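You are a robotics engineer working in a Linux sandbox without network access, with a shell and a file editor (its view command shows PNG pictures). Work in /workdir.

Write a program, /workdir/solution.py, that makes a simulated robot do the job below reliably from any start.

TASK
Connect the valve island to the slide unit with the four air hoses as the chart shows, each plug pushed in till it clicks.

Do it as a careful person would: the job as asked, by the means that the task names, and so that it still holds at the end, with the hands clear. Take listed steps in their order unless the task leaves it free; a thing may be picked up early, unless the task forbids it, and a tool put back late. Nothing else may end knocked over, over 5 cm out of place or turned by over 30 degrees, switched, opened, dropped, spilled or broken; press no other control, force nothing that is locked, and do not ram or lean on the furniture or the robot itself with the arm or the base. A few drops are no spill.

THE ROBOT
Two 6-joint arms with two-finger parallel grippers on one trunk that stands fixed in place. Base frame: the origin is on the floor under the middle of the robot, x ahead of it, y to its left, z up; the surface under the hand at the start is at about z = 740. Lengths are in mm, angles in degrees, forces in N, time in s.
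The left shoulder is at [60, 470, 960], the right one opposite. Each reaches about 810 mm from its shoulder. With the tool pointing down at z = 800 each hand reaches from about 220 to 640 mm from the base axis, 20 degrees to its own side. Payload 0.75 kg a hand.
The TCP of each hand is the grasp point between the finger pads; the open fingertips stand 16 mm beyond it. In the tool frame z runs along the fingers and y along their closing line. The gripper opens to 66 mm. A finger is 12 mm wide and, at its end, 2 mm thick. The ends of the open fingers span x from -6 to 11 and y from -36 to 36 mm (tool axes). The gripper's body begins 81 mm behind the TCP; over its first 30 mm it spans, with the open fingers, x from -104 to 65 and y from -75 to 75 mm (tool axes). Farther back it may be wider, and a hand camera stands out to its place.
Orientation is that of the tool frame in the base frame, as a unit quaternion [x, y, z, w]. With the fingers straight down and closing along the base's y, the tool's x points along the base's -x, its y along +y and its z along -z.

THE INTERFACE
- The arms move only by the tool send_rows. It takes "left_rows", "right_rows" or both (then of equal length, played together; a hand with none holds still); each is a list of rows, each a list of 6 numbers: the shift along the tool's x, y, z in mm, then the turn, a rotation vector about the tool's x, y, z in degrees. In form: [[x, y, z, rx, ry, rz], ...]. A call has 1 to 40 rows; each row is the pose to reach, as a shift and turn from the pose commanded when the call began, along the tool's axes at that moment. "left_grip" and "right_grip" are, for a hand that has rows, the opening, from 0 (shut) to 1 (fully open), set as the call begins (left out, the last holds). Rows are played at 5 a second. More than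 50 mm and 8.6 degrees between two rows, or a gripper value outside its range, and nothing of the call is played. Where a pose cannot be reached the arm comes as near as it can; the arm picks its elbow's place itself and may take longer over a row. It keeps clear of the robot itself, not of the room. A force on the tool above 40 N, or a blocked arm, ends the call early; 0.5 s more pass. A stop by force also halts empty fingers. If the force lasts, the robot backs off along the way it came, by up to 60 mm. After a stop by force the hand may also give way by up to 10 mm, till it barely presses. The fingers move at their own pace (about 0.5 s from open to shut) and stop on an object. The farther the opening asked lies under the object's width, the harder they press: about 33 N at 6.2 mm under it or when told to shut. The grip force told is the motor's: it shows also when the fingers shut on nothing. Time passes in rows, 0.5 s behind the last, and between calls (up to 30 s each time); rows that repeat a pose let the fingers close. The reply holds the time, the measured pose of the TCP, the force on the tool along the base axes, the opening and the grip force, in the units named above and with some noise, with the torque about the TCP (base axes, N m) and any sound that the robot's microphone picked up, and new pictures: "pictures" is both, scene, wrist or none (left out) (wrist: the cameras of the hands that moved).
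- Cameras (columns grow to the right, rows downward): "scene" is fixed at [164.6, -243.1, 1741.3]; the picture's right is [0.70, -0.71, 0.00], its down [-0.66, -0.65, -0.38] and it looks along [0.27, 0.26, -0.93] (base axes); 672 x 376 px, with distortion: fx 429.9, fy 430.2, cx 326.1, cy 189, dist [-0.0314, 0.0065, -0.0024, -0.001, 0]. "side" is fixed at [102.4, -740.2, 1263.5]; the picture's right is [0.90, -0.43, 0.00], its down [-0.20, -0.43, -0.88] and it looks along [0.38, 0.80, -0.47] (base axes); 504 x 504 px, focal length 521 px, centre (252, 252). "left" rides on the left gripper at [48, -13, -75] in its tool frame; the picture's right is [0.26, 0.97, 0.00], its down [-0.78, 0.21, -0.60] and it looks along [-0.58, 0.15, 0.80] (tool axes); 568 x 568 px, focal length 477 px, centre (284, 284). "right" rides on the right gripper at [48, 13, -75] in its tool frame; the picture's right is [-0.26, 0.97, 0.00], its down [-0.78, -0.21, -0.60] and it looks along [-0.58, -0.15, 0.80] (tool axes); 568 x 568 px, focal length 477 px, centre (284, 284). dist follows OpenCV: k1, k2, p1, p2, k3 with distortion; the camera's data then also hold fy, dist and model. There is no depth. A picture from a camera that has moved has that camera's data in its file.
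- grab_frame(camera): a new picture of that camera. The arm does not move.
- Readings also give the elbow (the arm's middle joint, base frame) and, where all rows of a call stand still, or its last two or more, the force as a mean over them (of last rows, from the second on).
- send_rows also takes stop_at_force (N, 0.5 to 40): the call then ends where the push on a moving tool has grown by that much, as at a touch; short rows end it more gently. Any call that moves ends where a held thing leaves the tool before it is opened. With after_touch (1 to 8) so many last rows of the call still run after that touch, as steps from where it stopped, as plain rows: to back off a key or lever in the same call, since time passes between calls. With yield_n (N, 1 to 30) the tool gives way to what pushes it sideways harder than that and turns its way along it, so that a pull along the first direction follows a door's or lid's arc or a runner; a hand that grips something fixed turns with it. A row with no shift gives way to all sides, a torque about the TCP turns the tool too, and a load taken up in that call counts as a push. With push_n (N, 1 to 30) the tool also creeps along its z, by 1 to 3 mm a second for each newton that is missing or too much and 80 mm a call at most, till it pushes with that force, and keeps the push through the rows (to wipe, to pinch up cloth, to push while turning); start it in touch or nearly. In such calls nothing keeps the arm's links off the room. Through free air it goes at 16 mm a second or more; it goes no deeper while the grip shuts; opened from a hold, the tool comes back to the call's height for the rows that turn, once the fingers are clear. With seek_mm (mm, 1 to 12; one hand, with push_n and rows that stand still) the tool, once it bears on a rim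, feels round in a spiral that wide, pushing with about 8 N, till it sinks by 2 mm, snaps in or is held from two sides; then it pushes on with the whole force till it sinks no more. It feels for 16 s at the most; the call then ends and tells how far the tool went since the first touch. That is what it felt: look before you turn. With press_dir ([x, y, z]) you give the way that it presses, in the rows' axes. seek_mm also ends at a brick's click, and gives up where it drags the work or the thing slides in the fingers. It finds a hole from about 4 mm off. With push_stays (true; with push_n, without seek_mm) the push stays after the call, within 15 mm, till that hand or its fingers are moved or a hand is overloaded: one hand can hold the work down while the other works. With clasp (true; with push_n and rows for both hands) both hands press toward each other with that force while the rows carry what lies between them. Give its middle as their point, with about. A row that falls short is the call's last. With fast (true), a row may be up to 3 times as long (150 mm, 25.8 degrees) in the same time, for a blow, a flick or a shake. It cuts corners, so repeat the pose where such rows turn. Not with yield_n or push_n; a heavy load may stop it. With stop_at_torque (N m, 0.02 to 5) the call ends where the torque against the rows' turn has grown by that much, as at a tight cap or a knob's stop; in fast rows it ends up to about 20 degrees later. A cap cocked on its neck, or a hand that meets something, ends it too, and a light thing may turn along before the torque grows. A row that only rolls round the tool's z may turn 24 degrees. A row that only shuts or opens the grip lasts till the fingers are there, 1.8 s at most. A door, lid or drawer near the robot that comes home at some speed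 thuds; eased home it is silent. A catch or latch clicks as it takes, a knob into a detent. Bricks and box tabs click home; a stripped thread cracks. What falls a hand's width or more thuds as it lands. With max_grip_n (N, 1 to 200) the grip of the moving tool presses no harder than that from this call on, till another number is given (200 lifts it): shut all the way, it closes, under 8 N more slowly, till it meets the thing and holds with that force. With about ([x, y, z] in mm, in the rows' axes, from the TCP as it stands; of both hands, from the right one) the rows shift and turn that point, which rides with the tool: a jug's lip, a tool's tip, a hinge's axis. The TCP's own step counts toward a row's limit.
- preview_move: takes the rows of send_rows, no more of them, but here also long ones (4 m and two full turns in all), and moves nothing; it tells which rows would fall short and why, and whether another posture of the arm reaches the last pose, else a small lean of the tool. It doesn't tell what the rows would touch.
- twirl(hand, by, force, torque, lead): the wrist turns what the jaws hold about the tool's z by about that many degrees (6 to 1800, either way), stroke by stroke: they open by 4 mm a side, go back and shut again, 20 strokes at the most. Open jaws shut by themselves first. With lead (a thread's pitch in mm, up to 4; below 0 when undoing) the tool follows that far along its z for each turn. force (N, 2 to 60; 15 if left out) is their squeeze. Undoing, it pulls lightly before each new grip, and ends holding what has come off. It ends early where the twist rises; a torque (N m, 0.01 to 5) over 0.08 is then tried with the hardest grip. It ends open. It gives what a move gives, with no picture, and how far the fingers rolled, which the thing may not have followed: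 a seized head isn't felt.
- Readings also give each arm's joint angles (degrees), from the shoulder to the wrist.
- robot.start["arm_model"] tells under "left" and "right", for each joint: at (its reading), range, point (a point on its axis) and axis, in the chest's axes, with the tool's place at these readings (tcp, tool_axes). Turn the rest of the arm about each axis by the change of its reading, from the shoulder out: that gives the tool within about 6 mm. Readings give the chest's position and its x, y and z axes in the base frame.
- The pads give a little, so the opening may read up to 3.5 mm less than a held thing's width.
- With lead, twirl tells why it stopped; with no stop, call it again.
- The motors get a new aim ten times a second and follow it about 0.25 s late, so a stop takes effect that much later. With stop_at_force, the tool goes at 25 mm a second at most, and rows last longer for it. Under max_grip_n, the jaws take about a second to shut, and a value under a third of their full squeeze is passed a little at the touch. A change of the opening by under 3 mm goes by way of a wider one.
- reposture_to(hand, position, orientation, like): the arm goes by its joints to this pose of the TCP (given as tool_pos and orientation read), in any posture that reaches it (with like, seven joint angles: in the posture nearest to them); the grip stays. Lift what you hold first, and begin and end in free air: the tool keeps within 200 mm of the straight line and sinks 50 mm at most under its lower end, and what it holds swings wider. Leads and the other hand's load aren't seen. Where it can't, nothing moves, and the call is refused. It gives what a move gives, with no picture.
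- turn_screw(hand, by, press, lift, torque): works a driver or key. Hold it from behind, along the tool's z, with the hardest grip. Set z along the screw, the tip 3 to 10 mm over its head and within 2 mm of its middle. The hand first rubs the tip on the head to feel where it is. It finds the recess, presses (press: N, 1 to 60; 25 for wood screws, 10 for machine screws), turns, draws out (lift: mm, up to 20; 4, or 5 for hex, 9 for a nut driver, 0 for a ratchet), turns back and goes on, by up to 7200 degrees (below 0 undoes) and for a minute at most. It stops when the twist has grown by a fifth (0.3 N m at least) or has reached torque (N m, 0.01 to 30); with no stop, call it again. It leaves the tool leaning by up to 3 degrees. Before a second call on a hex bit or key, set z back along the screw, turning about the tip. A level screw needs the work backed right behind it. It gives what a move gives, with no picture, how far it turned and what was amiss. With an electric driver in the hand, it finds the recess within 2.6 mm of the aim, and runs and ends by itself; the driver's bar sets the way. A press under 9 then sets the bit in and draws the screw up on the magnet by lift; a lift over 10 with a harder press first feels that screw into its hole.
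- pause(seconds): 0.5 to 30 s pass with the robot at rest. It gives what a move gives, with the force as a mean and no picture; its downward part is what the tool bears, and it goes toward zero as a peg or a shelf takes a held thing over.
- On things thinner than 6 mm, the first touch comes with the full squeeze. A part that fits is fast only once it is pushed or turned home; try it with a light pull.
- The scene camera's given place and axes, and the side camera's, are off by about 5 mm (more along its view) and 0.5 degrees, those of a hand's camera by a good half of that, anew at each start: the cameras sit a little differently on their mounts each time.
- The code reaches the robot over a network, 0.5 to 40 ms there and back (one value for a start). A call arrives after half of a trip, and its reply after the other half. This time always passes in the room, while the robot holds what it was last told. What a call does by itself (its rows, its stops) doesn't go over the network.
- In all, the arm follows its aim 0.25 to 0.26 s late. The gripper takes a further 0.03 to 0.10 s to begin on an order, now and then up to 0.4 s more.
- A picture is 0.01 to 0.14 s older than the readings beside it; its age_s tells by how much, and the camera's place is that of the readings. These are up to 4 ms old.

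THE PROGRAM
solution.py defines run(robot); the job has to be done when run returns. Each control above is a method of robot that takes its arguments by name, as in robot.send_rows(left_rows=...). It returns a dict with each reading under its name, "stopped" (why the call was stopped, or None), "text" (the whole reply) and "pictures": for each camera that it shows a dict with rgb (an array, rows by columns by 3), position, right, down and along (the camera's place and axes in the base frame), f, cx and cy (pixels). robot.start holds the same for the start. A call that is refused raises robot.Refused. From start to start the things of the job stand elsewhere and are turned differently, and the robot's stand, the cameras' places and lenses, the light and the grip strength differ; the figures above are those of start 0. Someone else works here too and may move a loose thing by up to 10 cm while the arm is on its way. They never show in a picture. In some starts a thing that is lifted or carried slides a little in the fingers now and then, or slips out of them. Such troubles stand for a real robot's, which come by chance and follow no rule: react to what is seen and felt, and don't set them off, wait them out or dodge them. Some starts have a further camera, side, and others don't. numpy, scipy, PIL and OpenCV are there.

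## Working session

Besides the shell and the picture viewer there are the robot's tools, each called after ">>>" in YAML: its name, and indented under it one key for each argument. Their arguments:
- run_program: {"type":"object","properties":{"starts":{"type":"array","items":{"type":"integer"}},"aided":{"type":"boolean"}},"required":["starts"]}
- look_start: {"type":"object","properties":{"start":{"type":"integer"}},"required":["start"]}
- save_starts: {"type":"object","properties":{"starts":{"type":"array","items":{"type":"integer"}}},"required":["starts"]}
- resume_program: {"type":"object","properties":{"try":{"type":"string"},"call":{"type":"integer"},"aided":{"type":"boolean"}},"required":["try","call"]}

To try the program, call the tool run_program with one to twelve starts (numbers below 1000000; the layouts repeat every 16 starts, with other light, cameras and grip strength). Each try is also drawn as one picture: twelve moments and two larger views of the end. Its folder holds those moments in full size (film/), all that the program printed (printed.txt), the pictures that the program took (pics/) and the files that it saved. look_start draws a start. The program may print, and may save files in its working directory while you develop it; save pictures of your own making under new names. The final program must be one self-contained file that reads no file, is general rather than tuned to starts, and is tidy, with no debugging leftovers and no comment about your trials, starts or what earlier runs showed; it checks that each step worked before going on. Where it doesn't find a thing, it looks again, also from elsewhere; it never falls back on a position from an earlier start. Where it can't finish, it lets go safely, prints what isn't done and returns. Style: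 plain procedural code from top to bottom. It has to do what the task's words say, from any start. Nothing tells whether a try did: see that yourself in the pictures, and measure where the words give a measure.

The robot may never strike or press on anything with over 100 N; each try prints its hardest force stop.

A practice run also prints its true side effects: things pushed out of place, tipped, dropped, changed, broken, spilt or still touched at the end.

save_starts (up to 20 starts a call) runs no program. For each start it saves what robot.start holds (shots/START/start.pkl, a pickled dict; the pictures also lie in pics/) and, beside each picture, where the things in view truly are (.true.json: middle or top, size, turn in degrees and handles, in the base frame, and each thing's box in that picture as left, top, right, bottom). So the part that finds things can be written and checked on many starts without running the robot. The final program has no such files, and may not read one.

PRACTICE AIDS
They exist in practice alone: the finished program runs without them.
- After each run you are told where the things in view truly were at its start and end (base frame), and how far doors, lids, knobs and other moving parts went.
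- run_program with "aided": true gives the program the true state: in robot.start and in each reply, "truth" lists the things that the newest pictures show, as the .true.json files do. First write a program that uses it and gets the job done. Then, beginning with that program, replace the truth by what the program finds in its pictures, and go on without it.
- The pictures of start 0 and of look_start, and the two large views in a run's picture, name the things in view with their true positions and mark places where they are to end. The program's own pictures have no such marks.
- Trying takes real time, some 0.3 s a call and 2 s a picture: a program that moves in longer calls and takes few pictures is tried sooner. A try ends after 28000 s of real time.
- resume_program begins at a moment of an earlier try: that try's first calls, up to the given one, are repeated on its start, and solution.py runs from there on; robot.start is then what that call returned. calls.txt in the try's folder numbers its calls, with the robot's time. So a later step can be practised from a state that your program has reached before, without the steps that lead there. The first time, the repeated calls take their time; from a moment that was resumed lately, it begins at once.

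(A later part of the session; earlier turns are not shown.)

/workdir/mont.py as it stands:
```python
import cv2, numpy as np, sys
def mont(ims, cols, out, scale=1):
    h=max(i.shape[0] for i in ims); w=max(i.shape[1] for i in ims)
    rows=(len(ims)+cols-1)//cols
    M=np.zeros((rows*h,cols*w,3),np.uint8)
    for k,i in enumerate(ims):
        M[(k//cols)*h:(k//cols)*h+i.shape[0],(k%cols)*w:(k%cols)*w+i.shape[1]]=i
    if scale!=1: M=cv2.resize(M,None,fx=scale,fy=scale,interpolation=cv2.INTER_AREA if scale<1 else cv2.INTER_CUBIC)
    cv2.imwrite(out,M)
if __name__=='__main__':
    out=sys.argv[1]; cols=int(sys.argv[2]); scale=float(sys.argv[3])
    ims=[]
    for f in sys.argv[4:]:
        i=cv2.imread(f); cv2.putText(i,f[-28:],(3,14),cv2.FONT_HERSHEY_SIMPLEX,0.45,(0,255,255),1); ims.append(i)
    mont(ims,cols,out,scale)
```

View /workdir/v/a.png

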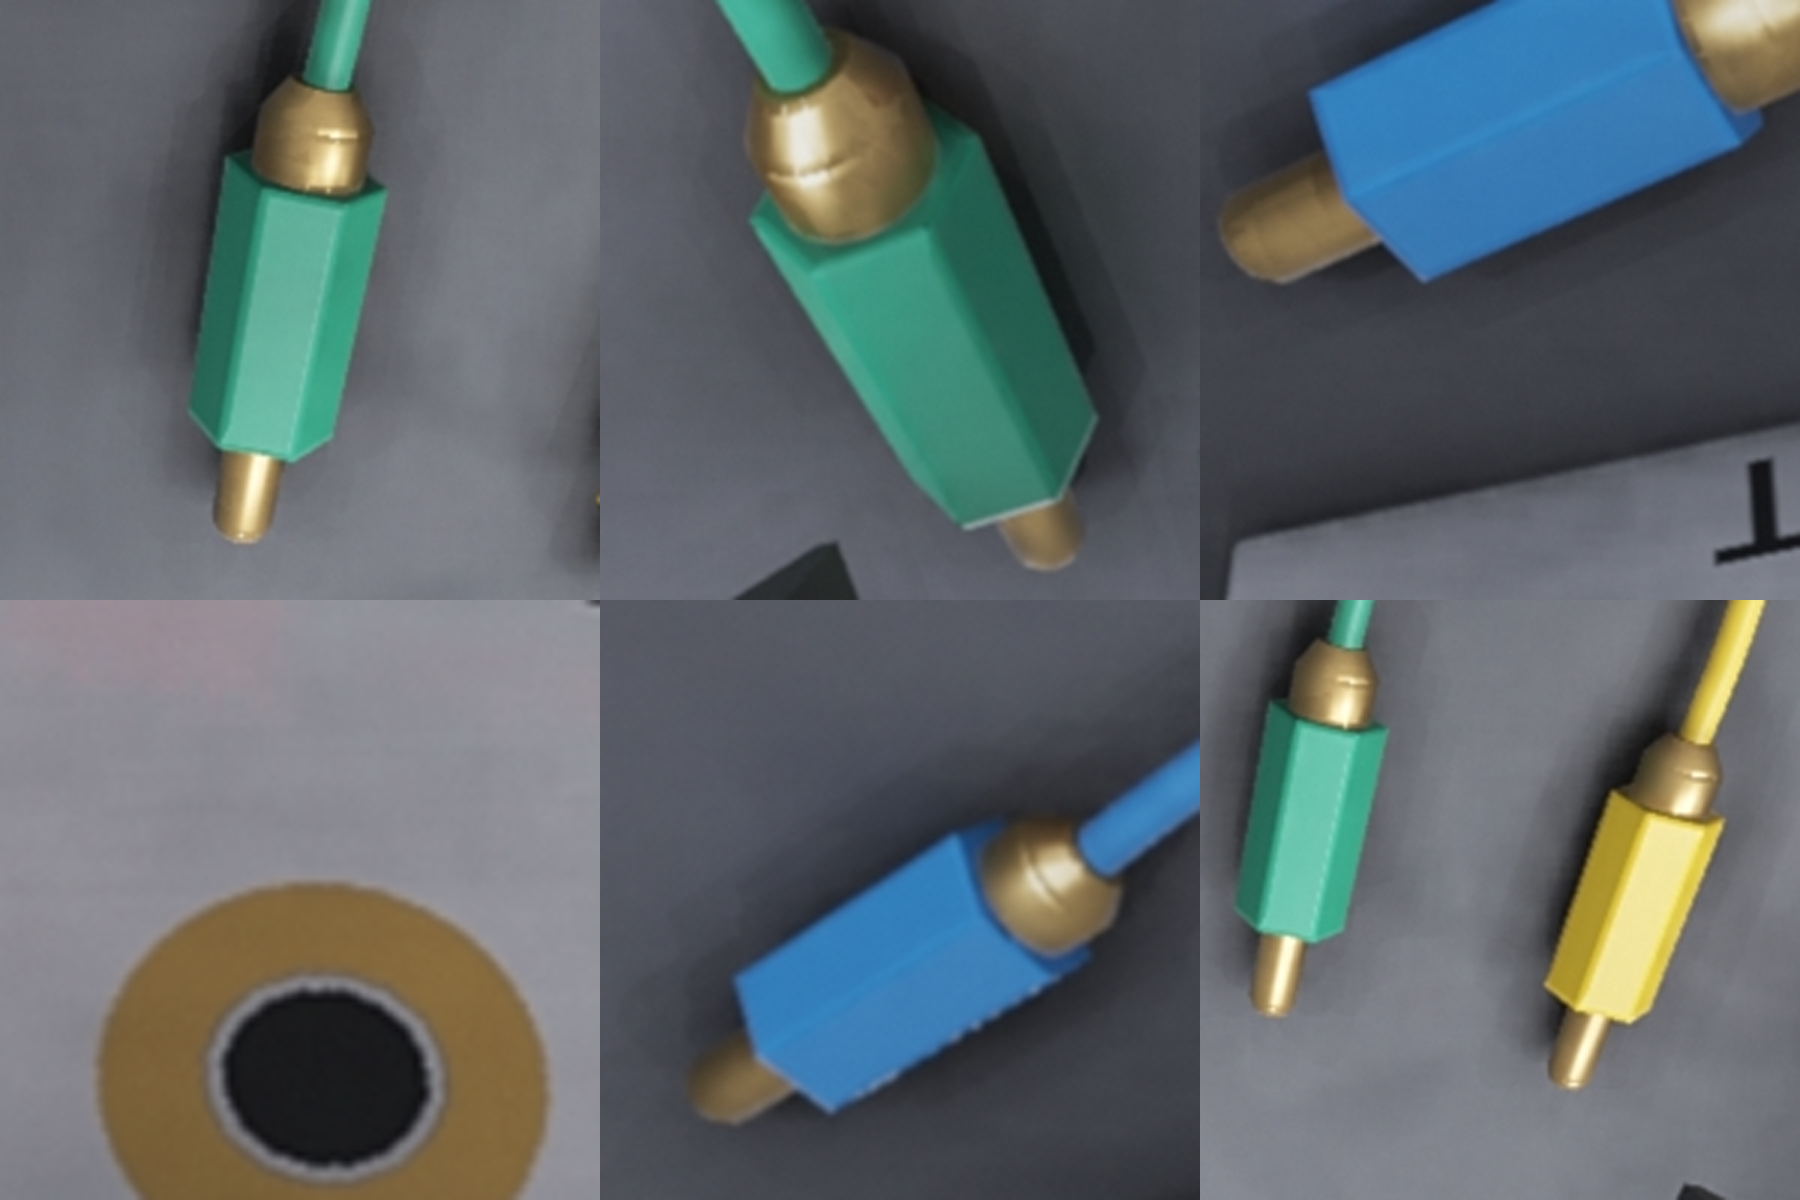

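```bash
cd /workdir; cat > t1.py <<'E'
import numpy as np, json
from scipy.optimize import least_squares
from scipy.spatial.transform import Rotation as Rot
f=476.6
def proj(X): return X[:,:2]/X[:,2:]*f+284
views=[('048_left',(190,60,3,0,0),{'rl':(226,157),'rtl':(266,190),'rtr':(348,200),'rr':(386,187),'fl':(189,412),'ftl':(220,450),'ftr':(294,461),'fr':(332,437)},[326,278,746],86),
('063_right',(140,20,3,600,0),{'rl':(751,219),'rtl':(815,271),'rtr':(929,227),'rr':(978,137),'ftl':(965,527),'ftr':(1060,497),'fr':(1098,416)},[328,-317,746],-93),
('046_left',(260,20,3,1200,600),{'rl':(1271,701),'rtl':(1298,725),'rtr':(1360,733),'rr':(1388,726),'fl':(1235,910),'ftl':(1257,934),'ftr':(1314,941),'fr':(1343,930)},[326,278,746],86)]
for name,(x0,y0,s,ox,oy),pts,truth,yaw in views:
    cam=json.load(open(f'runs/002_start0/pics/{name}.json')); Rc=np.array([cam['right'],cam['down'],cam['along']]).T; pc=np.array(cam['position'])
    uv=np.array([((p[0]-ox)/s+x0,(p[1]-oy)/s+y0) for p in pts.values()])
    def model(L):
        d={'l':(-7.505,0),'tl':(-3.753,6.5),'tr':(3.753,6.5),'r':(7.505,0)}
        return np.array([[L/2*(1 if k[0]=='f' else -1),*d[k[1:]]] for k in pts])
    R0=Rc.T@Rot.from_euler('z',yaw,degrees=True).as_matrix(); t0=Rc.T@(np.array(truth)-pc)
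    def res(x): return (proj(model(x[6])@(Rot.from_rotvec(x[:3]).as_matrix()@R0).T+x[3:6])-uv).ravel()
    r=least_squares(res,np.r_[0,0,0,t0,26])
    print(name,'L',r.x[6].round(2),'rms',np.std(r.fun).round(2),'rot err base',np.degrees(Rc@r.x[:3]).round(1),'pos',(Rc@r.x[3:6]+pc).round(1),truth)
E
python3 t1.py
```

```text
048_left L 26.43 rms 0.38 rot err base [-0.7  0.8  9.1] pos [325.7 283.  741.4] [326, 278, 746]
063_right L 25.73 rms 0.43 rot err base [-0.2  0.5  8.1] pos [ 327.6 -310.2  745. ] [328, -317, 746]
046_left L 26.77 rms 0.46 rot err base [-3.8  1.5  8.5] pos [321.3 278.3 740.5] [326, 278, 746]
```

```bash
cd /workdir; cat > t2.py <<'E'
import numpy as np, pickle
from scipy.spatial.transform import Rotation as Rot
np.set_printoptions(suppress=True,linewidth=200,precision=2)
st=pickle.load(open('shots/0/start.pkl','rb'))
LOG=pickle.load(open('runs/002_start0/log.pkl','rb'))
def fk(m,q):
    R=np.eye(3);t=np.zeros(3)
    for a,p,q0,qi in zip(m['axis'],m['point'],m['at'],q):
        a=np.array(a);p=np.array(p)
        if not a.any(): continue
        Ri=Rot.from_rotvec(a/np.linalg.norm(a)*np.radians(qi-q0)).as_matrix()
        t=t+R@(p-Ri@p);R=R@Ri
    return R@np.array(m['tcp'])+t+[0,0,960],R@np.array(m['tool_axes']).T
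for r in LOG[::2]:
    for h in ('left','right'):
        if h in r['pictures']:
            p,R=fk(st['arm_model'][h],r[h+'_joint angles'])
            Rr=Rot.from_quat(r[h+'_orientation']).as_matrix()
            c=r['pictures'][h]; Rc=np.array([c['right'],c['down'],c['along']]).T
            print(h,np.array(r[h+'_joint angles']),p-r[h+'_tool_pos'],np.degrees(Rot.from_matrix(R@Rr.T).as_rotvec()),'cam',Rr.T@(c['position']-r[h+'_tool_pos']),np.degrees(Rot.from_matrix(Rr.T@Rc).as_rotvec()),c['age_s'])
for s in range(6):
    r=pickle.load(open(f'shots/{s}/start.pkl','rb'))
    for h in ('left','right'):
        Rr=Rot.from_quat(r[h+'_orientation']).as_matrix()
        c=r['pictures'][h]; Rc=np.array([c['right'],c['down'],c['along']]).T
        print(s,h,'cam',Rr.T@(c['position']-r[h+'_tool_pos']),np.degrees(Rot.from_matrix(Rr.T@Rc).as_rotvec()))
print(LOG[-1]['truth'])
E
python3 t2.py; cat runs/002_start0/pics/048_left.json
```

```text
left [45.8 40.5  0.  63.   0.  76.3 45.7] [ 0.17  0.01 -0.08] [ 0.08  0.05 -0.06] cam [ 47.9  -13.3  -74.84] [-31.19 -23.83  72.47] 0.113
left [ 48.3  45.1   0.   76.5 -33.7  42.4  70. ] [-0.37 -0.51 -0.02] [ 0.03  0.08 -0.08] cam [ 47.9  -13.36 -74.75] [-31.16 -23.85  72.48] 0.101
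left [ 43.3  38.4   0.   89.7 -32.8  30.7  58.7] [-0.04 -0.6   0.21] [ 0.01 -0.03 -0.06] cam [ 47.51 -13.11 -74.22] [-31.23 -23.88  72.45] 0.11
right [ 43.2  33.3   0.   89.3 -19.7  44.   55.8] [-0.33  0.17 -0.15] [-0.07  0.04  0.08] cam [ 49.01  12.04 -74.56] [-25.68 -33.32 100.68] 0.116
right [ 42.5  41.1   0.   86.2 -35.   35.6  66.3] [-0.08  0.35  0.34] [ 0.05 -0.02  0.03] cam [ 49.01  12.09 -74.84] [-25.7  -33.28 100.8 ] 0.111
right [ 37.6  32.7   0.  100.8 -35.8  23.1  57.7] [-0.06  0.41 -0.21] [-0.06  0.01  0.03] cam [ 49.03  12.27 -74.69] [-25.67 -33.33 100.75] 0.122
left [ 46.2  20.3   0.  111.7 -18.   69.2 145.1] [-0.11  0.02 -0.13] [0.08 0.06 0.02] cam [ 48.43 -13.62 -75.05] [-31.26 -23.98  72.36] 0.113
right [ 29.6   3.7   0.  126.6  -0.1  49.3 119.8] [ 0.07 -0.46 -0.19] [ 0.01  0.02 -0.03] cam [ 47.54  12.09 -74.35] [-25.61 -33.3  100.79] 0.115
right [ 29.8  13.2   0.  129.5   0.2  37.3 119.3] [ 0.09 -0.08 -0.05] [-0.1   0.06 -0.04] cam [ 47.74  12.07 -74.07] [-25.7  -33.46 100.74] 0.119
right [ 41.5  22.8   0.  118.4 -21.8  58.5 146.6] [ 0.41 -0.11  0.25] [-0.05 -0.1  -0.09] cam [ 47.85  12.31 -74.06] [-25.73 -33.33 100.84] 0.103
right [ 41.6  26.7   0.  118.5 -23.2  54.1 148.2] [-0.35 -0.05 -0.25] [-0.03 -0.05  0.1 ] cam [ 47.72  11.95 -74.09] [-25.7  -33.22 100.8 ] 0.128
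0 left cam [ 47.65 -12.99 -74.78] [-31.17 -23.92  72.33]
0 right cam [ 48.75  12.15 -74.24] [-25.57 -33.3  100.79]
1 left cam [ 47.22 -13.13 -74.71] [-31.17 -23.94  72.44]
1 right cam [ 48.81  12.31 -73.87] [-25.65 -33.32 100.86]
2 left cam [ 47.87 -12.14 -74.64] [-31.09 -23.93  72.41]
2 right cam [ 47.27  12.34 -74.36] [-25.68 -33.35 100.79]
3 left cam [ 47.24 -13.24 -74.72] [-31.18 -23.97  72.42]
3 right cam [ 48.67  11.65 -74.34] [-25.66 -33.26 100.84]
4 left cam [ 49.   -12.75 -74.7 ] [-31.13 -24.15  72.44]
4 right cam [ 47.87  13.35 -74.26] [-25.74 -33.53 100.81]
5 left cam [ 48.84 -13.74 -75.11] [-31.18 -24.05  72.37]
5 right cam [ 48.91  13.65 -74.05] [-25.71 -33.44 100.77]
[{'name': 'blue air hose', 'centre': [425.0, 57.0, 743.0], 'corners': [[484.0, -209.0, 746.0], [392.0, 327.0, 746.0], [392.0, 327.0, 746.0], [484.0, -209.0, 746.0]], 'top_z': 746.0}, {'name': 'blue plug', 'centre': [388.0, 349.0, 746.0], 'size': [13.0, 15.0, 47.0], 'yaw': -172.0, 'tilt': 90, 'foot_top_z': [740.0, 753.0]}, {'name': 'blue plug', 'centre': [489.0, -231.0, 746.0], 'size': [13.0, 15.0, 47.0], 'yaw': -153.0, 'tilt': 90, 'foot_top_z': [740.0, 753.0]}, {'name': 'yellow air hose', 'centre': [276.0, -18.0, 743.0], 'corners': [[271.0, -293.0, 746.0], [282.0, 257.0, 746.0], [282.0, 257.0, 746.0], [271.0, -293.0, 746.0]], 'top_z': 746.0}, {'name': 'yellow plug', 'centre': [282.0, 279.0, 746.0], 'size': [13.0, 15.0, 47.0], 'yaw': 175.0, 'tilt': 90, 'foot_top_z': [740.0, 753.0]}, {'name': 'yellow plug', 'centre': [271.0, -316.0, 746.0], 'size': [13.0, 15.0, 47.0], 'yaw': 175.0, 'tilt': 90, 'foot_top_z': [740.0, 753.0]}, {'name': 'red air hose', 'centre': [487.0, 20.0, 743.0], 'corners': [[528.0, 292.0, 746.0], [528.0, 292.0, 746.0], [431.0, -249.0, 746.0], [431.0, -249.0, 746.0]], 'top_z': 746.0},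 {'name': 'red plug', 'centre': [532.0, 314.0, 746.0], 'size': [13.0, 15.0, 47.0], 'yaw': 166.0, 'tilt': 90, 'foot_top_z': [740.0, 753.0]}, {'name': 'red plug', 'centre': [428.0, -271.0, 746.0], 'size': [13.0, 15.0, 47.0], 'yaw': 171.0, 'tilt': 90, 'foot_top_z': [740.0, 753.0]}, {'name': 'green air hose', 'centre': [327.0, -20.0, 743.0], 'corners': [[328.0, -295.0, 746.0], [326.0, 255.0, 746.0], [326.0, 255.0, 746.0], [328.0, -295.0, 746.0]], 'top_z': 746.0}, {'name': 'green plug', 'centre': [326.0, 278.0, 746.0], 'size': [13.0, 15.0, 47.0], 'yaw': 176.0, 'tilt': 90, 'foot_top_z': [740.0, 753.0]}, {'name': 'green plug', 'centre': [328.0, -317.0, 746.0], 'size': [13.0, 15.0, 47.0], 'yaw': 177.0, 'tilt': 90, 'foot_top_z': [740.0, 753.0]}]
{"position": [339.6, 230.2, 875.5], "right": [-0.9658, -0.2592, -0.0021], "down": [-0.2095, 0.7758, 0.5952], "along": [-0.1527, 0.5752, -0.8036], "f": 476.6, "cx": 284.0, "cy": 284.0, "age_s": 0.111}
```

>>> save_starts:
  starts: [16,17,18,19,20,21,22,23,24,25,26,27,28,29,30,31,32,33,34,35]

```text
shots/16: start.pkl, pics/000_scene.true.json, pics/000_right.true.json, pics/000_left.true.json, pics/000_side.true.json
shots/17: start.pkl, pics/000_scene.true.json, pics/000_right.true.json, pics/000_left.true.json, pics/000_side.true.json
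shots/18: start.pkl, pics/000_scene.true.json, pics/000_right.true.json, pics/000_left.true.json, pics/000_side.true.json
shots/19: start.pkl, pics/000_scene.true.json, pics/000_right.true.json, pics/000_left.true.json, pics/000_side.true.json
shots/20: start.pkl, pics/000_scene.true.json, pics/000_right.true.json, pics/000_left.true.json, pics/000_side.true.json
shots/21: start.pkl, pics/000_scene.true.json, pics/000_right.true.json, pics/000_left.true.json, pics/000_side.true.json
shots/22: start.pkl, pics/000_scene.true.json, pics/000_right.true.json, pics/000_left.true.json, pics/000_side.true.json
shots/23: start.pkl, pics/000_scene.true.json, pics/000_right.true.json, pics/000_left.true.json, pics/000_side.true.json
shots/24: start.pkl, pics/000_scene.true.json, pics/000_right.true.json, pics/000_left.true.json, pics/000_side.true.json
shots/25: start.pkl, pics/000_scene.true.json, pics/000_right.true.json, pics/000_left.true.json, pics/000_side.true.json
shots/26: start.pkl, pics/000_scene.true.json, pics/000_right.true.json, pics/000_left.true.json, pics/000_side.true.json
shots/27: start.pkl, pics/000_scene.true.json, pics/000_right.true.json, pics/000_left.true.json, pics/000_side.true.json
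shots/28: start.pkl, pics/000_scene.true.json, pics/000_right.true.json, pics/000_left.true.json, pics/000_side.true.json
shots/29: start.pkl, pics/000_scene.true.json, pics/000_right.true.json, pics/000_left.true.json, pics/000_side.true.json
shots/30: start.pkl, pics/000_scene.true.json, pics/000_right.true.json, pics/000_left.true.json, pics/000_side.true.json
shots/31: start.pkl, pics/000_scene.true.json, pics/000_right.true.json, pics/000_left.true.json, pics/000_side.true.json
shots/32: start.pkl, pics/000_scene.true.json, pics/000_right.true.json, pics/000_left.true.json, pics/000_side.true.json
shots/33: start.pkl, pics/000_scene.true.json, pics/000_right.true.json, pics/000_left.true.json, pics/000_side.true.json
shots/34: start.pkl, pics/000_scene.true.json, pics/000_right.true.json, pics/000_left.true.json, pics/000_side.true.json
shots/35: start.pkl, pics/000_scene.true.json, pics/000_right.true.json, pics/000_left.true.json, pics/000_side.true.json
```

>>> save_starts:
  starts: [36,37,38,39,40,41,42,43,44,45,46,47,48,49,50,51,52,53,54,55]

```text
shots/36: start.pkl, pics/000_scene.true.json, pics/000_right.true.json, pics/000_left.true.json, pics/000_side.true.json
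shots/37: start.pkl, pics/000_scene.true.json, pics/000_right.true.json, pics/000_left.true.json, pics/000_side.true.json
shots/38: start.pkl, pics/000_scene.true.json, pics/000_right.true.json, pics/000_left.true.json, pics/000_side.true.json
shots/39: start.pkl, pics/000_scene.true.json, pics/000_right.true.json, pics/000_left.true.json, pics/000_side.true.json
shots/40: start.pkl, pics/000_scene.true.json, pics/000_right.true.json, pics/000_left.true.json, pics/000_side.true.json
shots/41: start.pkl, pics/000_scene.true.json, pics/000_right.true.json, pics/000_left.true.json, pics/000_side.true.json
shots/42: start.pkl, pics/000_scene.true.json, pics/000_right.true.json, pics/000_left.true.json, pics/000_side.true.json
shots/43: start.pkl, pics/000_scene.true.json, pics/000_right.true.json, pics/000_left.true.json, pics/000_side.true.json
shots/44: start.pkl, pics/000_scene.true.json, pics/000_right.true.json, pics/000_left.true.json, pics/000_side.true.json
shots/45: start.pkl, pics/000_scene.true.json, pics/000_right.true.json, pics/000_left.true.json, pics/000_side.true.json
shots/46: start.pkl, pics/000_scene.true.json, pics/000_right.true.json, pics/000_left.true.json, pics/000_side.true.json
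shots/47: start.pkl, pics/000_scene.true.json, pics/000_right.true.json, pics/000_left.true.json, pics/000_side.true.json
shots/48: start.pkl, pics/000_scene.true.json, pics/000_right.true.json, pics/000_left.true.json, pics/000_side.true.json
shots/49: start.pkl, pics/000_scene.true.json, pics/000_right.true.json, pics/000_left.true.json, pics/000_side.true.json
shots/50: start.pkl, pics/000_scene.true.json, pics/000_right.true.json, pics/000_left.true.json, pics/000_side.true.json
shots/51: start.pkl, pics/000_scene.true.json, pics/000_right.true.json, pics/000_left.true.json, pics/000_side.true.json
shots/52: start.pkl, pics/000_scene.true.json, pics/000_right.true.json, pics/000_left.true.json, pics/000_side.true.json
shots/53: start.pkl, pics/000_scene.true.json, pics/000_right.true.json, pics/000_left.true.json, pics/000_side.true.json
shots/54: start.pkl, pics/000_scene.true.json, pics/000_right.true.json, pics/000_left.true.json, pics/000_side.true.json
shots/55: start.pkl, pics/000_scene.true.json, pics/000_right.true.json, pics/000_left.true.json, pics/000_side.true.json
```

```bash
cd /workdir; python3 - <<'E'
import cv2, numpy as np, pickle, json
from mont import mont
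ims=[]
for s in range(16,56):
    d=pickle.load(open(f'shots/{s}/start.pkl','rb'))
    for h in ('left','right'):
        i=d['pictures'][h]['rgb'][:,:,::-1].copy(); cv2.putText(i,f'{s}{h[0]}',(5,50),0,1.6,(0,255,255),3); ims.append(i)
mont(ims,10,'v/a.png',0.33)
for s in (0,16,32,48,1,17,33):
    d=pickle.load(open(f'shots/{s}/start.pkl','rb'))
    t=json.load(open(f'shots/{s}/pics/000_scene.true.json'))
    print(s,d['left_tool_pos'],list(d['pictures']),[x['centre'] for x in t['things'] if 'plug' in x['name']][:4], d['pictures']['left']['f'])
E
```

```text
0 [329.0, 128.6, 1056.6] ['scene', 'right', 'left', 'side'] [[388.0, 349.0, 746.0], [489.0, -231.0, 746.0], [282.0, 279.0, 746.0], [271.0, -316.0, 746.0]] 476.6
16 [321.1, 147.3, 1002.4] ['scene', 'right', 'left', 'side'] [[389.0, 349.0, 746.0], [489.0, -231.0, 746.0], [282.0, 279.0, 746.0], [271.0, -316.0, 746.0]] 476.6
32 [321.3, 147.5, 1048.3] ['scene', 'right', 'left', 'side'] [[389.0, 349.0, 746.0], [489.0, -231.0, 746.0], [282.0, 279.0, 746.0], [271.0, -316.0, 746.0]] 476.6
48 [338.7, 98.4, 1047.3] ['scene', 'right', 'left', 'side'] [[389.0, 349.0, 746.0], [489.0, -231.0, 746.0], [282.0, 279.0, 746.0], [271.0, -316.0, 746.0]] 476.6
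1 [283.3, 53.0, 1041.7] ['scene', 'right', 'left', 'side'] [[399.0, 308.0, 746.0], [478.0, -275.0, 746.0], [269.0, 181.0, 746.0], [294.0, -413.0, 746.0]] 476.6
17 [282.2, 60.1, 1071.8] ['scene', 'right', 'left', 'side'] [[399.0, 308.0, 746.0], [478.0, -275.0, 746.0], [269.0, 181.0, 746.0], [294.0, -413.0, 746.0]] 476.6
33 [349.1, 43.8, 1001.2] ['scene', 'right', 'left', 'side'] [[399.0, 308.0, 746.0], [478.0, -275.0, 746.0], [269.0, 181.0, 746.0], [294.0, -413.0, 746.0]] 476.6
```

View /workdir/v/a.png

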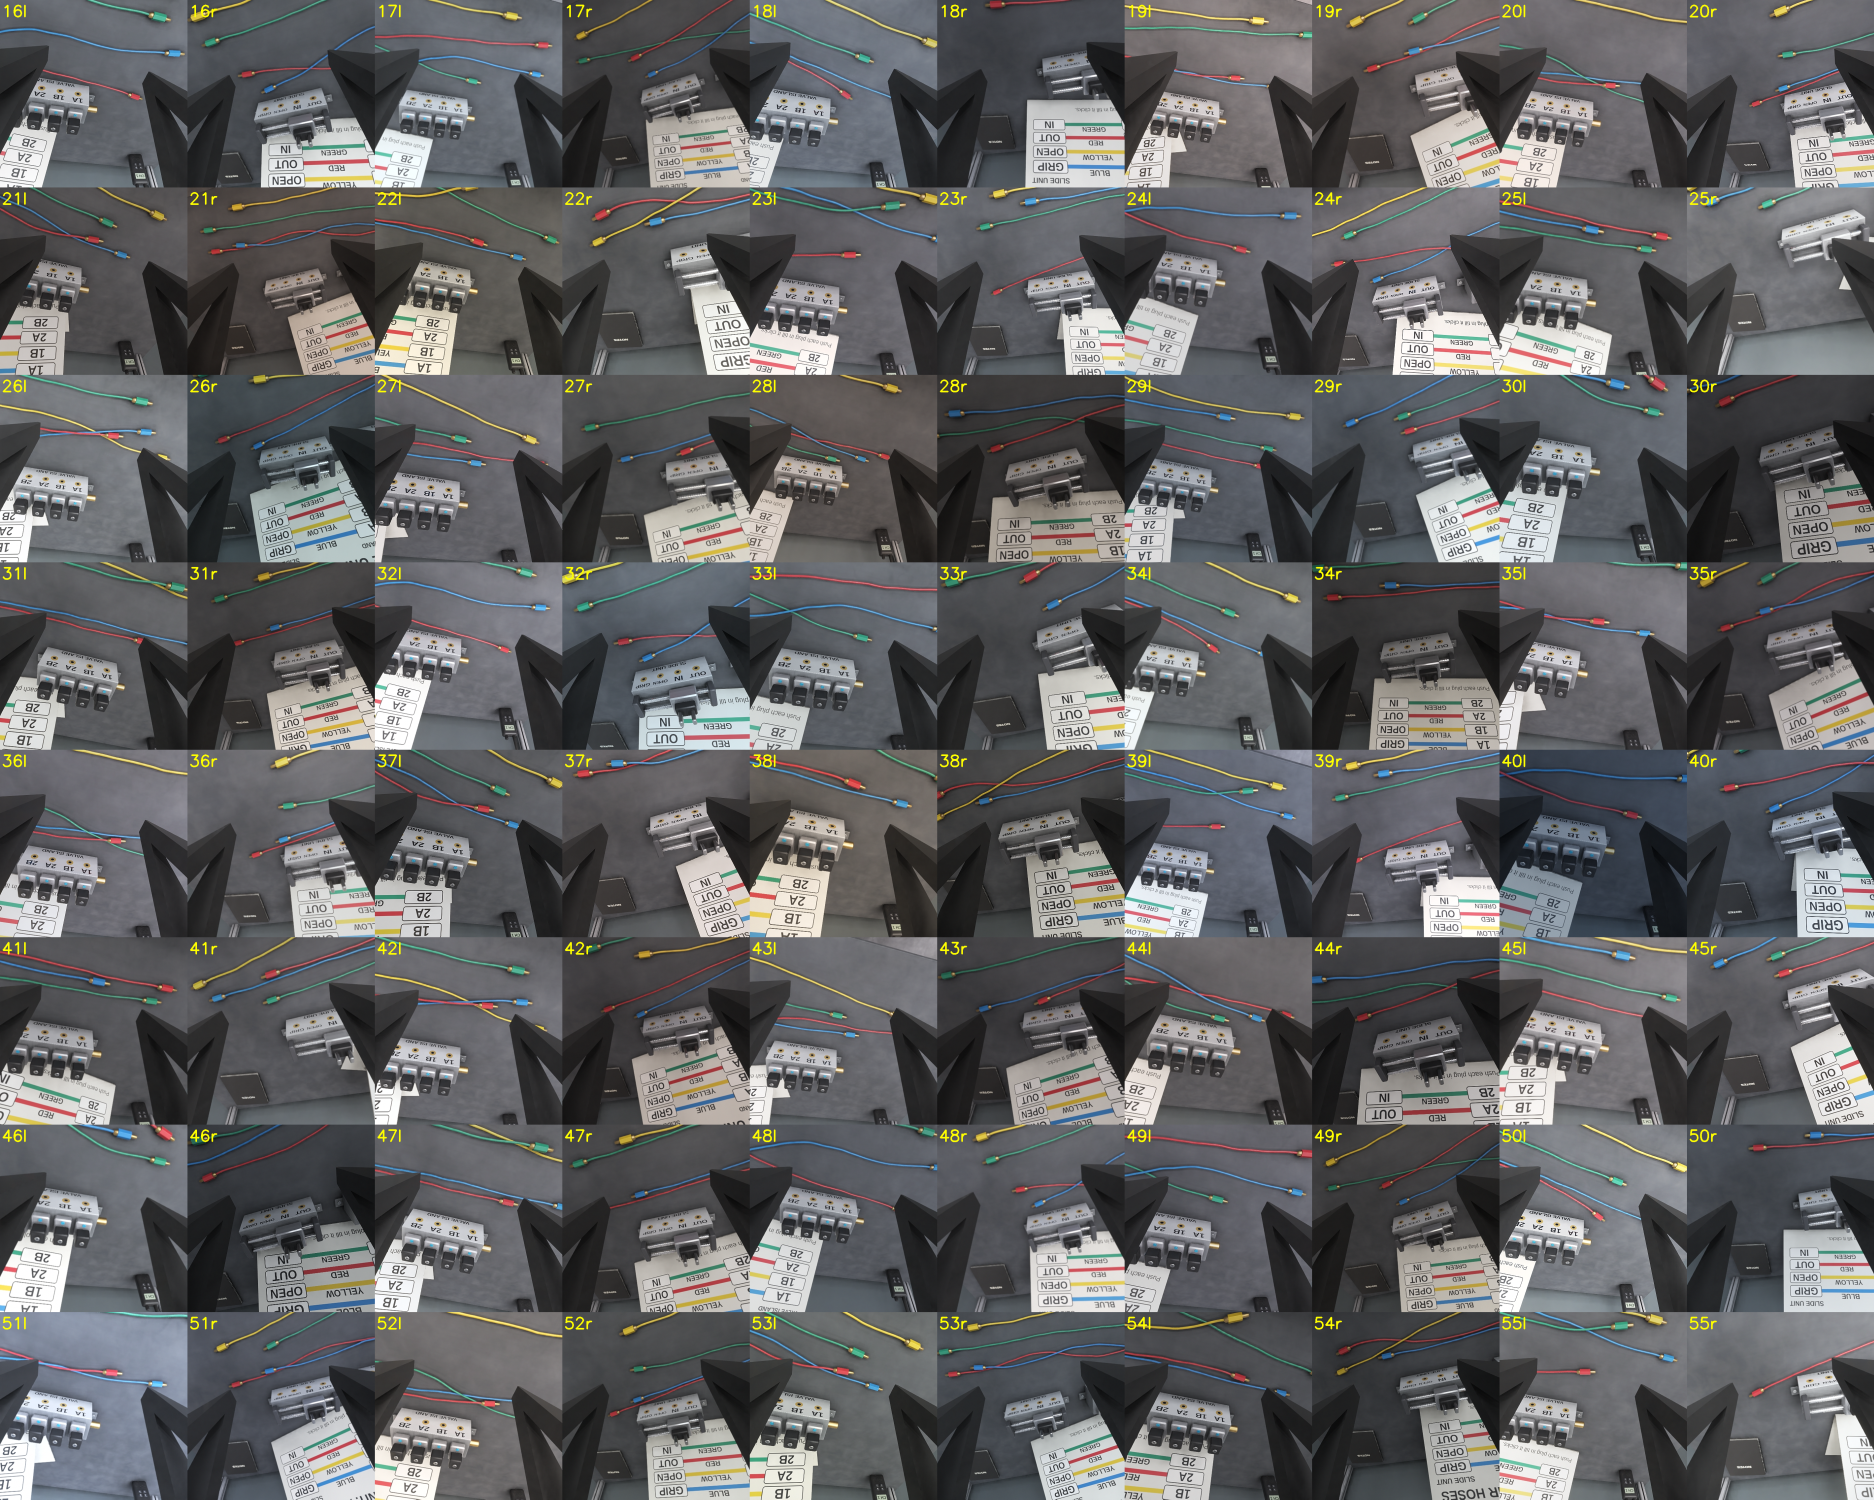

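```bash
cd /workdir; cat > vis0.py <<'E'
import numpy as np, cv2
from scipy.ndimage import map_coordinates
def balance(rgb):
    im=rgb.astype(np.float32)+4
    s=im[::4,::4].reshape(-1,3); s=s[(s.max(1)<245)&(s.sum(1)>np.percentile(s.sum(1),35))]
    g=np.median(s/s.mean(1,keepdims=True),0)
    return im/g
def rings(rgb):
    im=balance(rgb); L=np.log(cv2.GaussianBlur(im,(0,0),0.7))
    warm=L[...,0]-L[...,2]; rg=L[...,0]-L[...,1]
    grey=im.mean(2)
    out=[]
    for th in (0.3,0.5,0.18):
        m=((warm>th)&(rg<0.6*warm+0.05)).astype(np.uint8)
        cs,hi=cv2.findContours(m,cv2.RETR_CCOMP,cv2.CHAIN_APPROX_NONE)
        for k,c in enumerate(cs):
            if hi[0][k][3]>=0 or hi[0][k][2]<0 or len(c)<20: continue
            (x,y),(a,b),ang=cv2.fitEllipse(c)
            if not 0.85<cv2.contourArea(c)/(np.pi*a*b/4+1e-6)<1.1 or a<0.3*b: continue
            if any(np.hypot(x-o[0],y-o[1])<b/2 for o in out): continue
            t=np.linspace(0,2*np.pi,32,endpoint=False); ca,sa=np.cos(np.radians(ang)),np.sin(np.radians(ang))
            d=np.array([[ca,-sa],[sa,ca]])@np.array([a/2*np.cos(t),b/2*np.sin(t)])
            at=lambda I,k: map_coordinates(I,[y+k*d[1],x+k*d[0]],order=1,mode='nearest')
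            if at(grey,0.15).mean()>0.7*np.median(at(grey,0.75)): continue
            ks=np.linspace(0.0,0.62,32); P=np.array([at(grey,k) for k in ks])
            lo=P[:6].mean(); hi_=np.median(P[-4:]); w=np.clip((hi_-P)/(hi_-lo),0,1)
            rad=w.sum(0)*(ks[1]-ks[0])
            pts=np.c_[x+rad*d[0],y+rad*d[1]].astype(np.float32)
            e=cv2.fitEllipse(pts)
            out.append((e[0][0],e[0][1],a+1,b+1,ang,np.median(rad)))
    return out
E
cat > t3.py <<'E'
import numpy as np, pickle, cv2
from vis0 import *
from scipy.optimize import least_squares
np.set_printoptions(suppress=True,linewidth=200,precision=2)
LOG=pickle.load(open('runs/002_start0/log.pkl','rb'))
for h in ('left','right'):
    obs=[]
    for r in LOG[:38]:
        if h in r['pictures']:
            c=r['pictures'][h]; Rc=np.array([c['right'],c['down'],c['along']]).T
            for x,y,a,b,ang,rad in rings(c['rgb']):
                d=Rc@np.array([(x+.5-284)/c['f'],(y+.5-284)/c['f'],1]); 
                z=14*c['f']/b
                print(h,np.array([x,y,a,b,rad]),c['position']+d*z, c['position']+d*(782-c['position'][2])/d[2])
for s in range(56):
    r=pickle.load(open(f'shots/{s}/start.pkl','rb')); o=''
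    for h in ('left','right'):
        c=r['pictures'][h]; Rc=np.array([c['right'],c['down'],c['along']]).T
        P=[]
        for x,y,a,b,ang,rad in rings(c['rgb']):
            d=Rc@np.array([(x+.5-284)/c['f'],(y+.5-284)/c['f'],1]); P.append(c['position']+d*(782-c['position'][2])/d[2])
        P.sort(key=lambda p:-p[1])
        o+=' | '+' '.join('%d,%d'%(p[0],p[1]) for p in P).ljust(38)
    print(s%16,o)
E
python3 t3.py > o.txt; head -32 o.txt; tail -56 o.txt | sort -n -s -k1,1
```

```text
left [367.06 302.88  21.28  34.76   0.43] [491.5  138.37 805.15] [508.33 148.16 782.  ]
left [282.05 289.51  22.93  34.74   0.44] [496.16 104.17 801.94] [510.96 107.96 782.  ]
left [191.93 275.3   23.99  36.24   0.45] [496.16  68.19 805.05] [513.63  67.11 782.  ]
left [ 96.24 260.2   23.83  40.89   0.42] [487.69  36.25 819.03] [516.33  25.59 782.  ]
left [332.54 235.18  37.46  46.66   0.45] [504.2  112.15 788.18] [511.22 114.37 782.  ]
left [212.08 215.87  39.14  48.29   0.45] [505.89  76.1  789.42] [514.57  75.88 782.  ]
left [387.09 236.02  52.67  57.56   0.44] [515.83 115.83 779.68] [512.2  114.31 782.  ]
left [233.   209.17  55.71  61.74   0.46] [514.77  78.11 782.68] [515.88  78.13 782.  ]
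left [223.67 209.31  67.51  75.27   0.46] [518.72  76.81 782.12] [518.92  76.81 782.  ]
left [260.04 224.31  54.25  61.05   0.45] [514.58 125.77 783.76] [517.52 125.55 782.  ]
left [346.11 226.01  48.47  58.88   0.45] [512.77  67.33 781.41] [511.91  66.89 782.  ]
left [196.79 181.85  56.6   66.91   0.45] [511.44  30.96 784.43] [515.07  31.32 782.  ]
right [163.42 363.09  18.92  35.11   0.42] [ 504.84 -218.34  820.24] [ 539.72 -241.52  782.  ]
right [244.59 342.27  20.79  34.48   0.43] [ 508.98 -186.2   812.93] [ 536.65 -196.94  782.  ]
right [331.5  320.18  22.75  35.94   0.42] [ 505.84 -149.69  813.76] [ 533.71 -152.51  782.  ]
right [425.03 296.31  23.49  39.22   0.42] [ 497.51 -114.59  820.62] [ 530.72 -108.06  782.  ]
right [195.54 285.17  33.88  47.31   0.44] [ 507.64 -184.25  802.05] [ 535.06 -195.89  782.  ]
right [313.22 252.11  38.92  50.12   0.44] [ 504.56 -147.96  801.9 ] [ 530.99 -150.49  782.  ]
right [302.29 256.85  59.61  68.57   0.45] [ 505.28 -147.28  793.35] [ 527.43 -149.77  782.  ]
right [276.46 261.34  66.52  77.4    0.45] [ 508.36 -147.86  792.09] [ 527.71 -150.99  782.  ]
right [264.17 259.44  52.78  66.33   0.43] [505.37 -99.54 794.62] [ 529.06 -107.86  782.  ]
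right [266.07 245.18  59.45  66.91   0.46] [ 506.49 -193.38  793.29] [ 527.2  -193.71  782.  ]
0  | 492,145 493,103 495,62                 | 541,-101 543,-146 546,-191 548,-236   
1  | 544,96 546,51 547,5 549,-40            |                                       
2  | 505,-9 504,-51 504,-93 504,-136        | 517,-312 514,-355 511,-398            
3  | 548,60 547,15 547,-29 547,-73          |                                       
4  | 584,70 584,26 584,-16                  |                                       
5  | 523,74 523,29 523,-15                  |                                       
6  | 468,47 468,4 468,-38 468,-81           |                                       
7  | 557,63 558,21 559,-21                  |                                       
8  |                                        | 493,-107 494,-152 497,-241            
9  |                                        |                                       
0  | 492,145 493,103 495,62                 | 541,-101 543,-146 546,-191 548,-236   
0  | 491,157 493,116 494,75                 | 544,-104 547,-149 549,-193 551,-238   
0  | 492,147 493,105 494,62                 | 541,-100 543,-146 545,-191 547,-236   
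0  | 491,150 492,108 493,66 495,23          |                                       
1  | 544,96 546,51 547,5 549,-40            |                                       
1  | 544,99                                 |                                       
1  | 544,98 545,53 547,8 548,-36            | 521,-248 526,-292                     
1  | 543,99 544,54 545,10                   |                                       
2  | 505,-9 504,-51 504,-93 504,-136        | 517,-312 514,-355 511,-398            
2  | 501,-6 502,-48 502,-90                 | 515,-394                              
2  | 503,-9 504,-52 504,-95                 | 514,-276 511,-319 509,-363 506,-405   
2  | 504,-10 504,-52 504,-95                | 515,-356 512,-399                     
3  | 548,60 547,15 547,-29 547,-73          |                                       
3  | 550,66 550,22 550,-22 551,-67          |                                       
3  | 543,59 543,14 543,-29                  |                                       
3  | 549,57 549,11 549,-33                  |                                       
4  | 584,70 584,26 584,-16                  |                                       
4  | 584,69 585,25 585,-17 586,-61          | 572,-192 572,-236 573,-280 574,-324   
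4  | 582,67 582,23 583,-20 583,-63          | 570,-198 571,-242 571,-285            
4  | 586,66 586,22 586,-21 586,-65          | 570,-199 570,-242                     
5  | 523,74 523,29 523,-15                  |                                       
5  | 523,80 523,36                          |                                       
5  | 520,81 520,38 520,-6                   | 524,-223 527,-267 529,-311            
5  | 521,84 521,40                          | 537,-179                              
6  | 468,47 468,4 468,-38 468,-81           |                                       
6  | 470,52 471,8 471,-34                   | 470,-303 469,-346                     
6  | 471,45 471,2 472,-40                   | 467,-221 467,-263 466,-306 466,-348   
6  | 468,46 468,3 468,-39 469,-82           |                                       
7  | 557,63 558,21 559,-21                  |                                       
7  | 561,64 562,21 564,-22                  | 593,-226 587,-359                     
7  | 557,61 558,18 559,-23 559,-66          | 585,-221 583,-265 581,-309            
7  | 561,57 563,14 564,-27                  | 585,-312                              
8  |                                        | 493,-107 494,-152 497,-241            
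8  | 467,159 469,116 471,73                 | 503,-107 504,-152 504,-196 504,-241   
8  | 462,162 464,119 466,77                 | 499,-157 500,-202 502,-248            
9  |                                        |                                       
9  | 474,-5 476,-49 478,-93                 |                                       
9  | 473,-11 475,-54 476,-98                | 469,-300 469,-345 470,-389            
10  | 532,16 533,-27 534,-71                 |                                       
10  | 535,14 536,-29 538,-73 539,-117        | 518,-278 518,-321 518,-364 518,-407   
10  | 536,14 537,-29 538,-72                 |                                       
11  | 583,47 584,2 586,-42 587,-87           | 565,-72                               
11  | 587,45 589,0 590,-44                   |                                       
11  | 582,46 583,2 584,-42 586,-87           | 579,-301                              
12  | 518,101 519,58                         | 542,-164 543,-208                     
12  |                                        | 539,-209                              
12  | 520,54 522,10 523,-32                  | 535,-165 537,-210 540,-255 542,-301   
13  |                                        | 521,-269 527,-356                     
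13  | 514,49 514,6 514,-36 514,-78           |                                       
13  | 512,50 512,7 511,-36 511,-79           | 521,-266                              
14  | 443,134 444,91 446,48 447,5            | 495,-214                              
14  | 457,138 460,95 462,51                  | 478,-129 481,-172 485,-215 488,-259   
14  | 456,141 459,98 461,55                  | 490,-122 494,-166 498,-212 501,-258   
15  | 530,183                                | 519,-110 520,-153 520,-196 521,-239   
15  | 537,181 534,137 532,93 529,51          | 522,-111 524,-199                     
15  | 533,180 531,136 529,92 527,50          | 522,-112 523,-156 524,-200 525,-244   
```

```bash
cd /workdir; cat > solution.py <<'E'
import numpy as np, pickle, time
from scipy.spatial.transform import Rotation as Rot

LOG=[]
def pose(r,h):
    return np.array(r[h+'_tool_pos'],float), Rot.from_quat(r[h+'_orientation']).as_matrix()
def orient(yaw,tilt,roll=0):
    R0=np.diag([-1.,1,-1])
    return Rot.from_euler('ZXY',[yaw,roll,-tilt],degrees=True).as_matrix()@R0
def rows_to(r,h,p,R,n=None):
    p0,R0=pose(r,h)
    d=R0.T@(np.array(p)-p0); w=np.degrees(Rot.from_matrix(R0.T@R).as_rotvec())
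    n=n or int(max(1,np.ceil(np.linalg.norm(d)/35),np.ceil(np.linalg.norm(w)/8)))
    return [list(np.r_[d,w]*min(i+1,n)/n) for i in range(n+2)]
def run(robot):
    r=robot.start; LOG.append(r)
    rng=np.random.default_rng(1)
    def go(h,p,R,pic='none',**k):
        nonlocal r
        r=robot.send_rows(**{h+'_rows':rows_to(r,h,p,R)},pictures=pic,**k)
        p1,R1=pose(r,h)
        print(h,'t',r['t'],'err',np.round(p1-p,1),np.round(np.degrees(Rot.from_matrix(R1@R.T).as_rotvec()),1),'F',r[h+'_contact_force'],r['stopped'])
        LOG.append(r)
    go('right',[380,-480,1020],orient(0,0))
    for h,s in (('left',1),('right',-1)):
        sh=np.array([60,470*s,960])
        ps=[]
        while len(ps)<26:
            p=np.array([rng.uniform(260,430),s*rng.uniform(-60,380),rng.uniform(880,1020)])
            aim=np.arctan2(-80-p[1],650-p[0])
            yaw=np.degrees(aim)+rng.uniform(-25,25) if len(ps)%3 else s*rng.uniform(0,90)
            R=orient(yaw,rng.uniform(-10,28),rng.uniform(-25,25))
            w=p-200*R[:,2]
            if 330<np.linalg.norm(w-sh)<590: ps.append((p,R,yaw))
        ps.sort(key=lambda a:a[2])
        for p,R,_ in ps:
            go(h,p,R,'wrist')
        go(h,[380,480*s,1020],orient(0,0))
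    pickle.dump(LOG,open('log.pkl','wb'))
E
```

```text
(no output)
```

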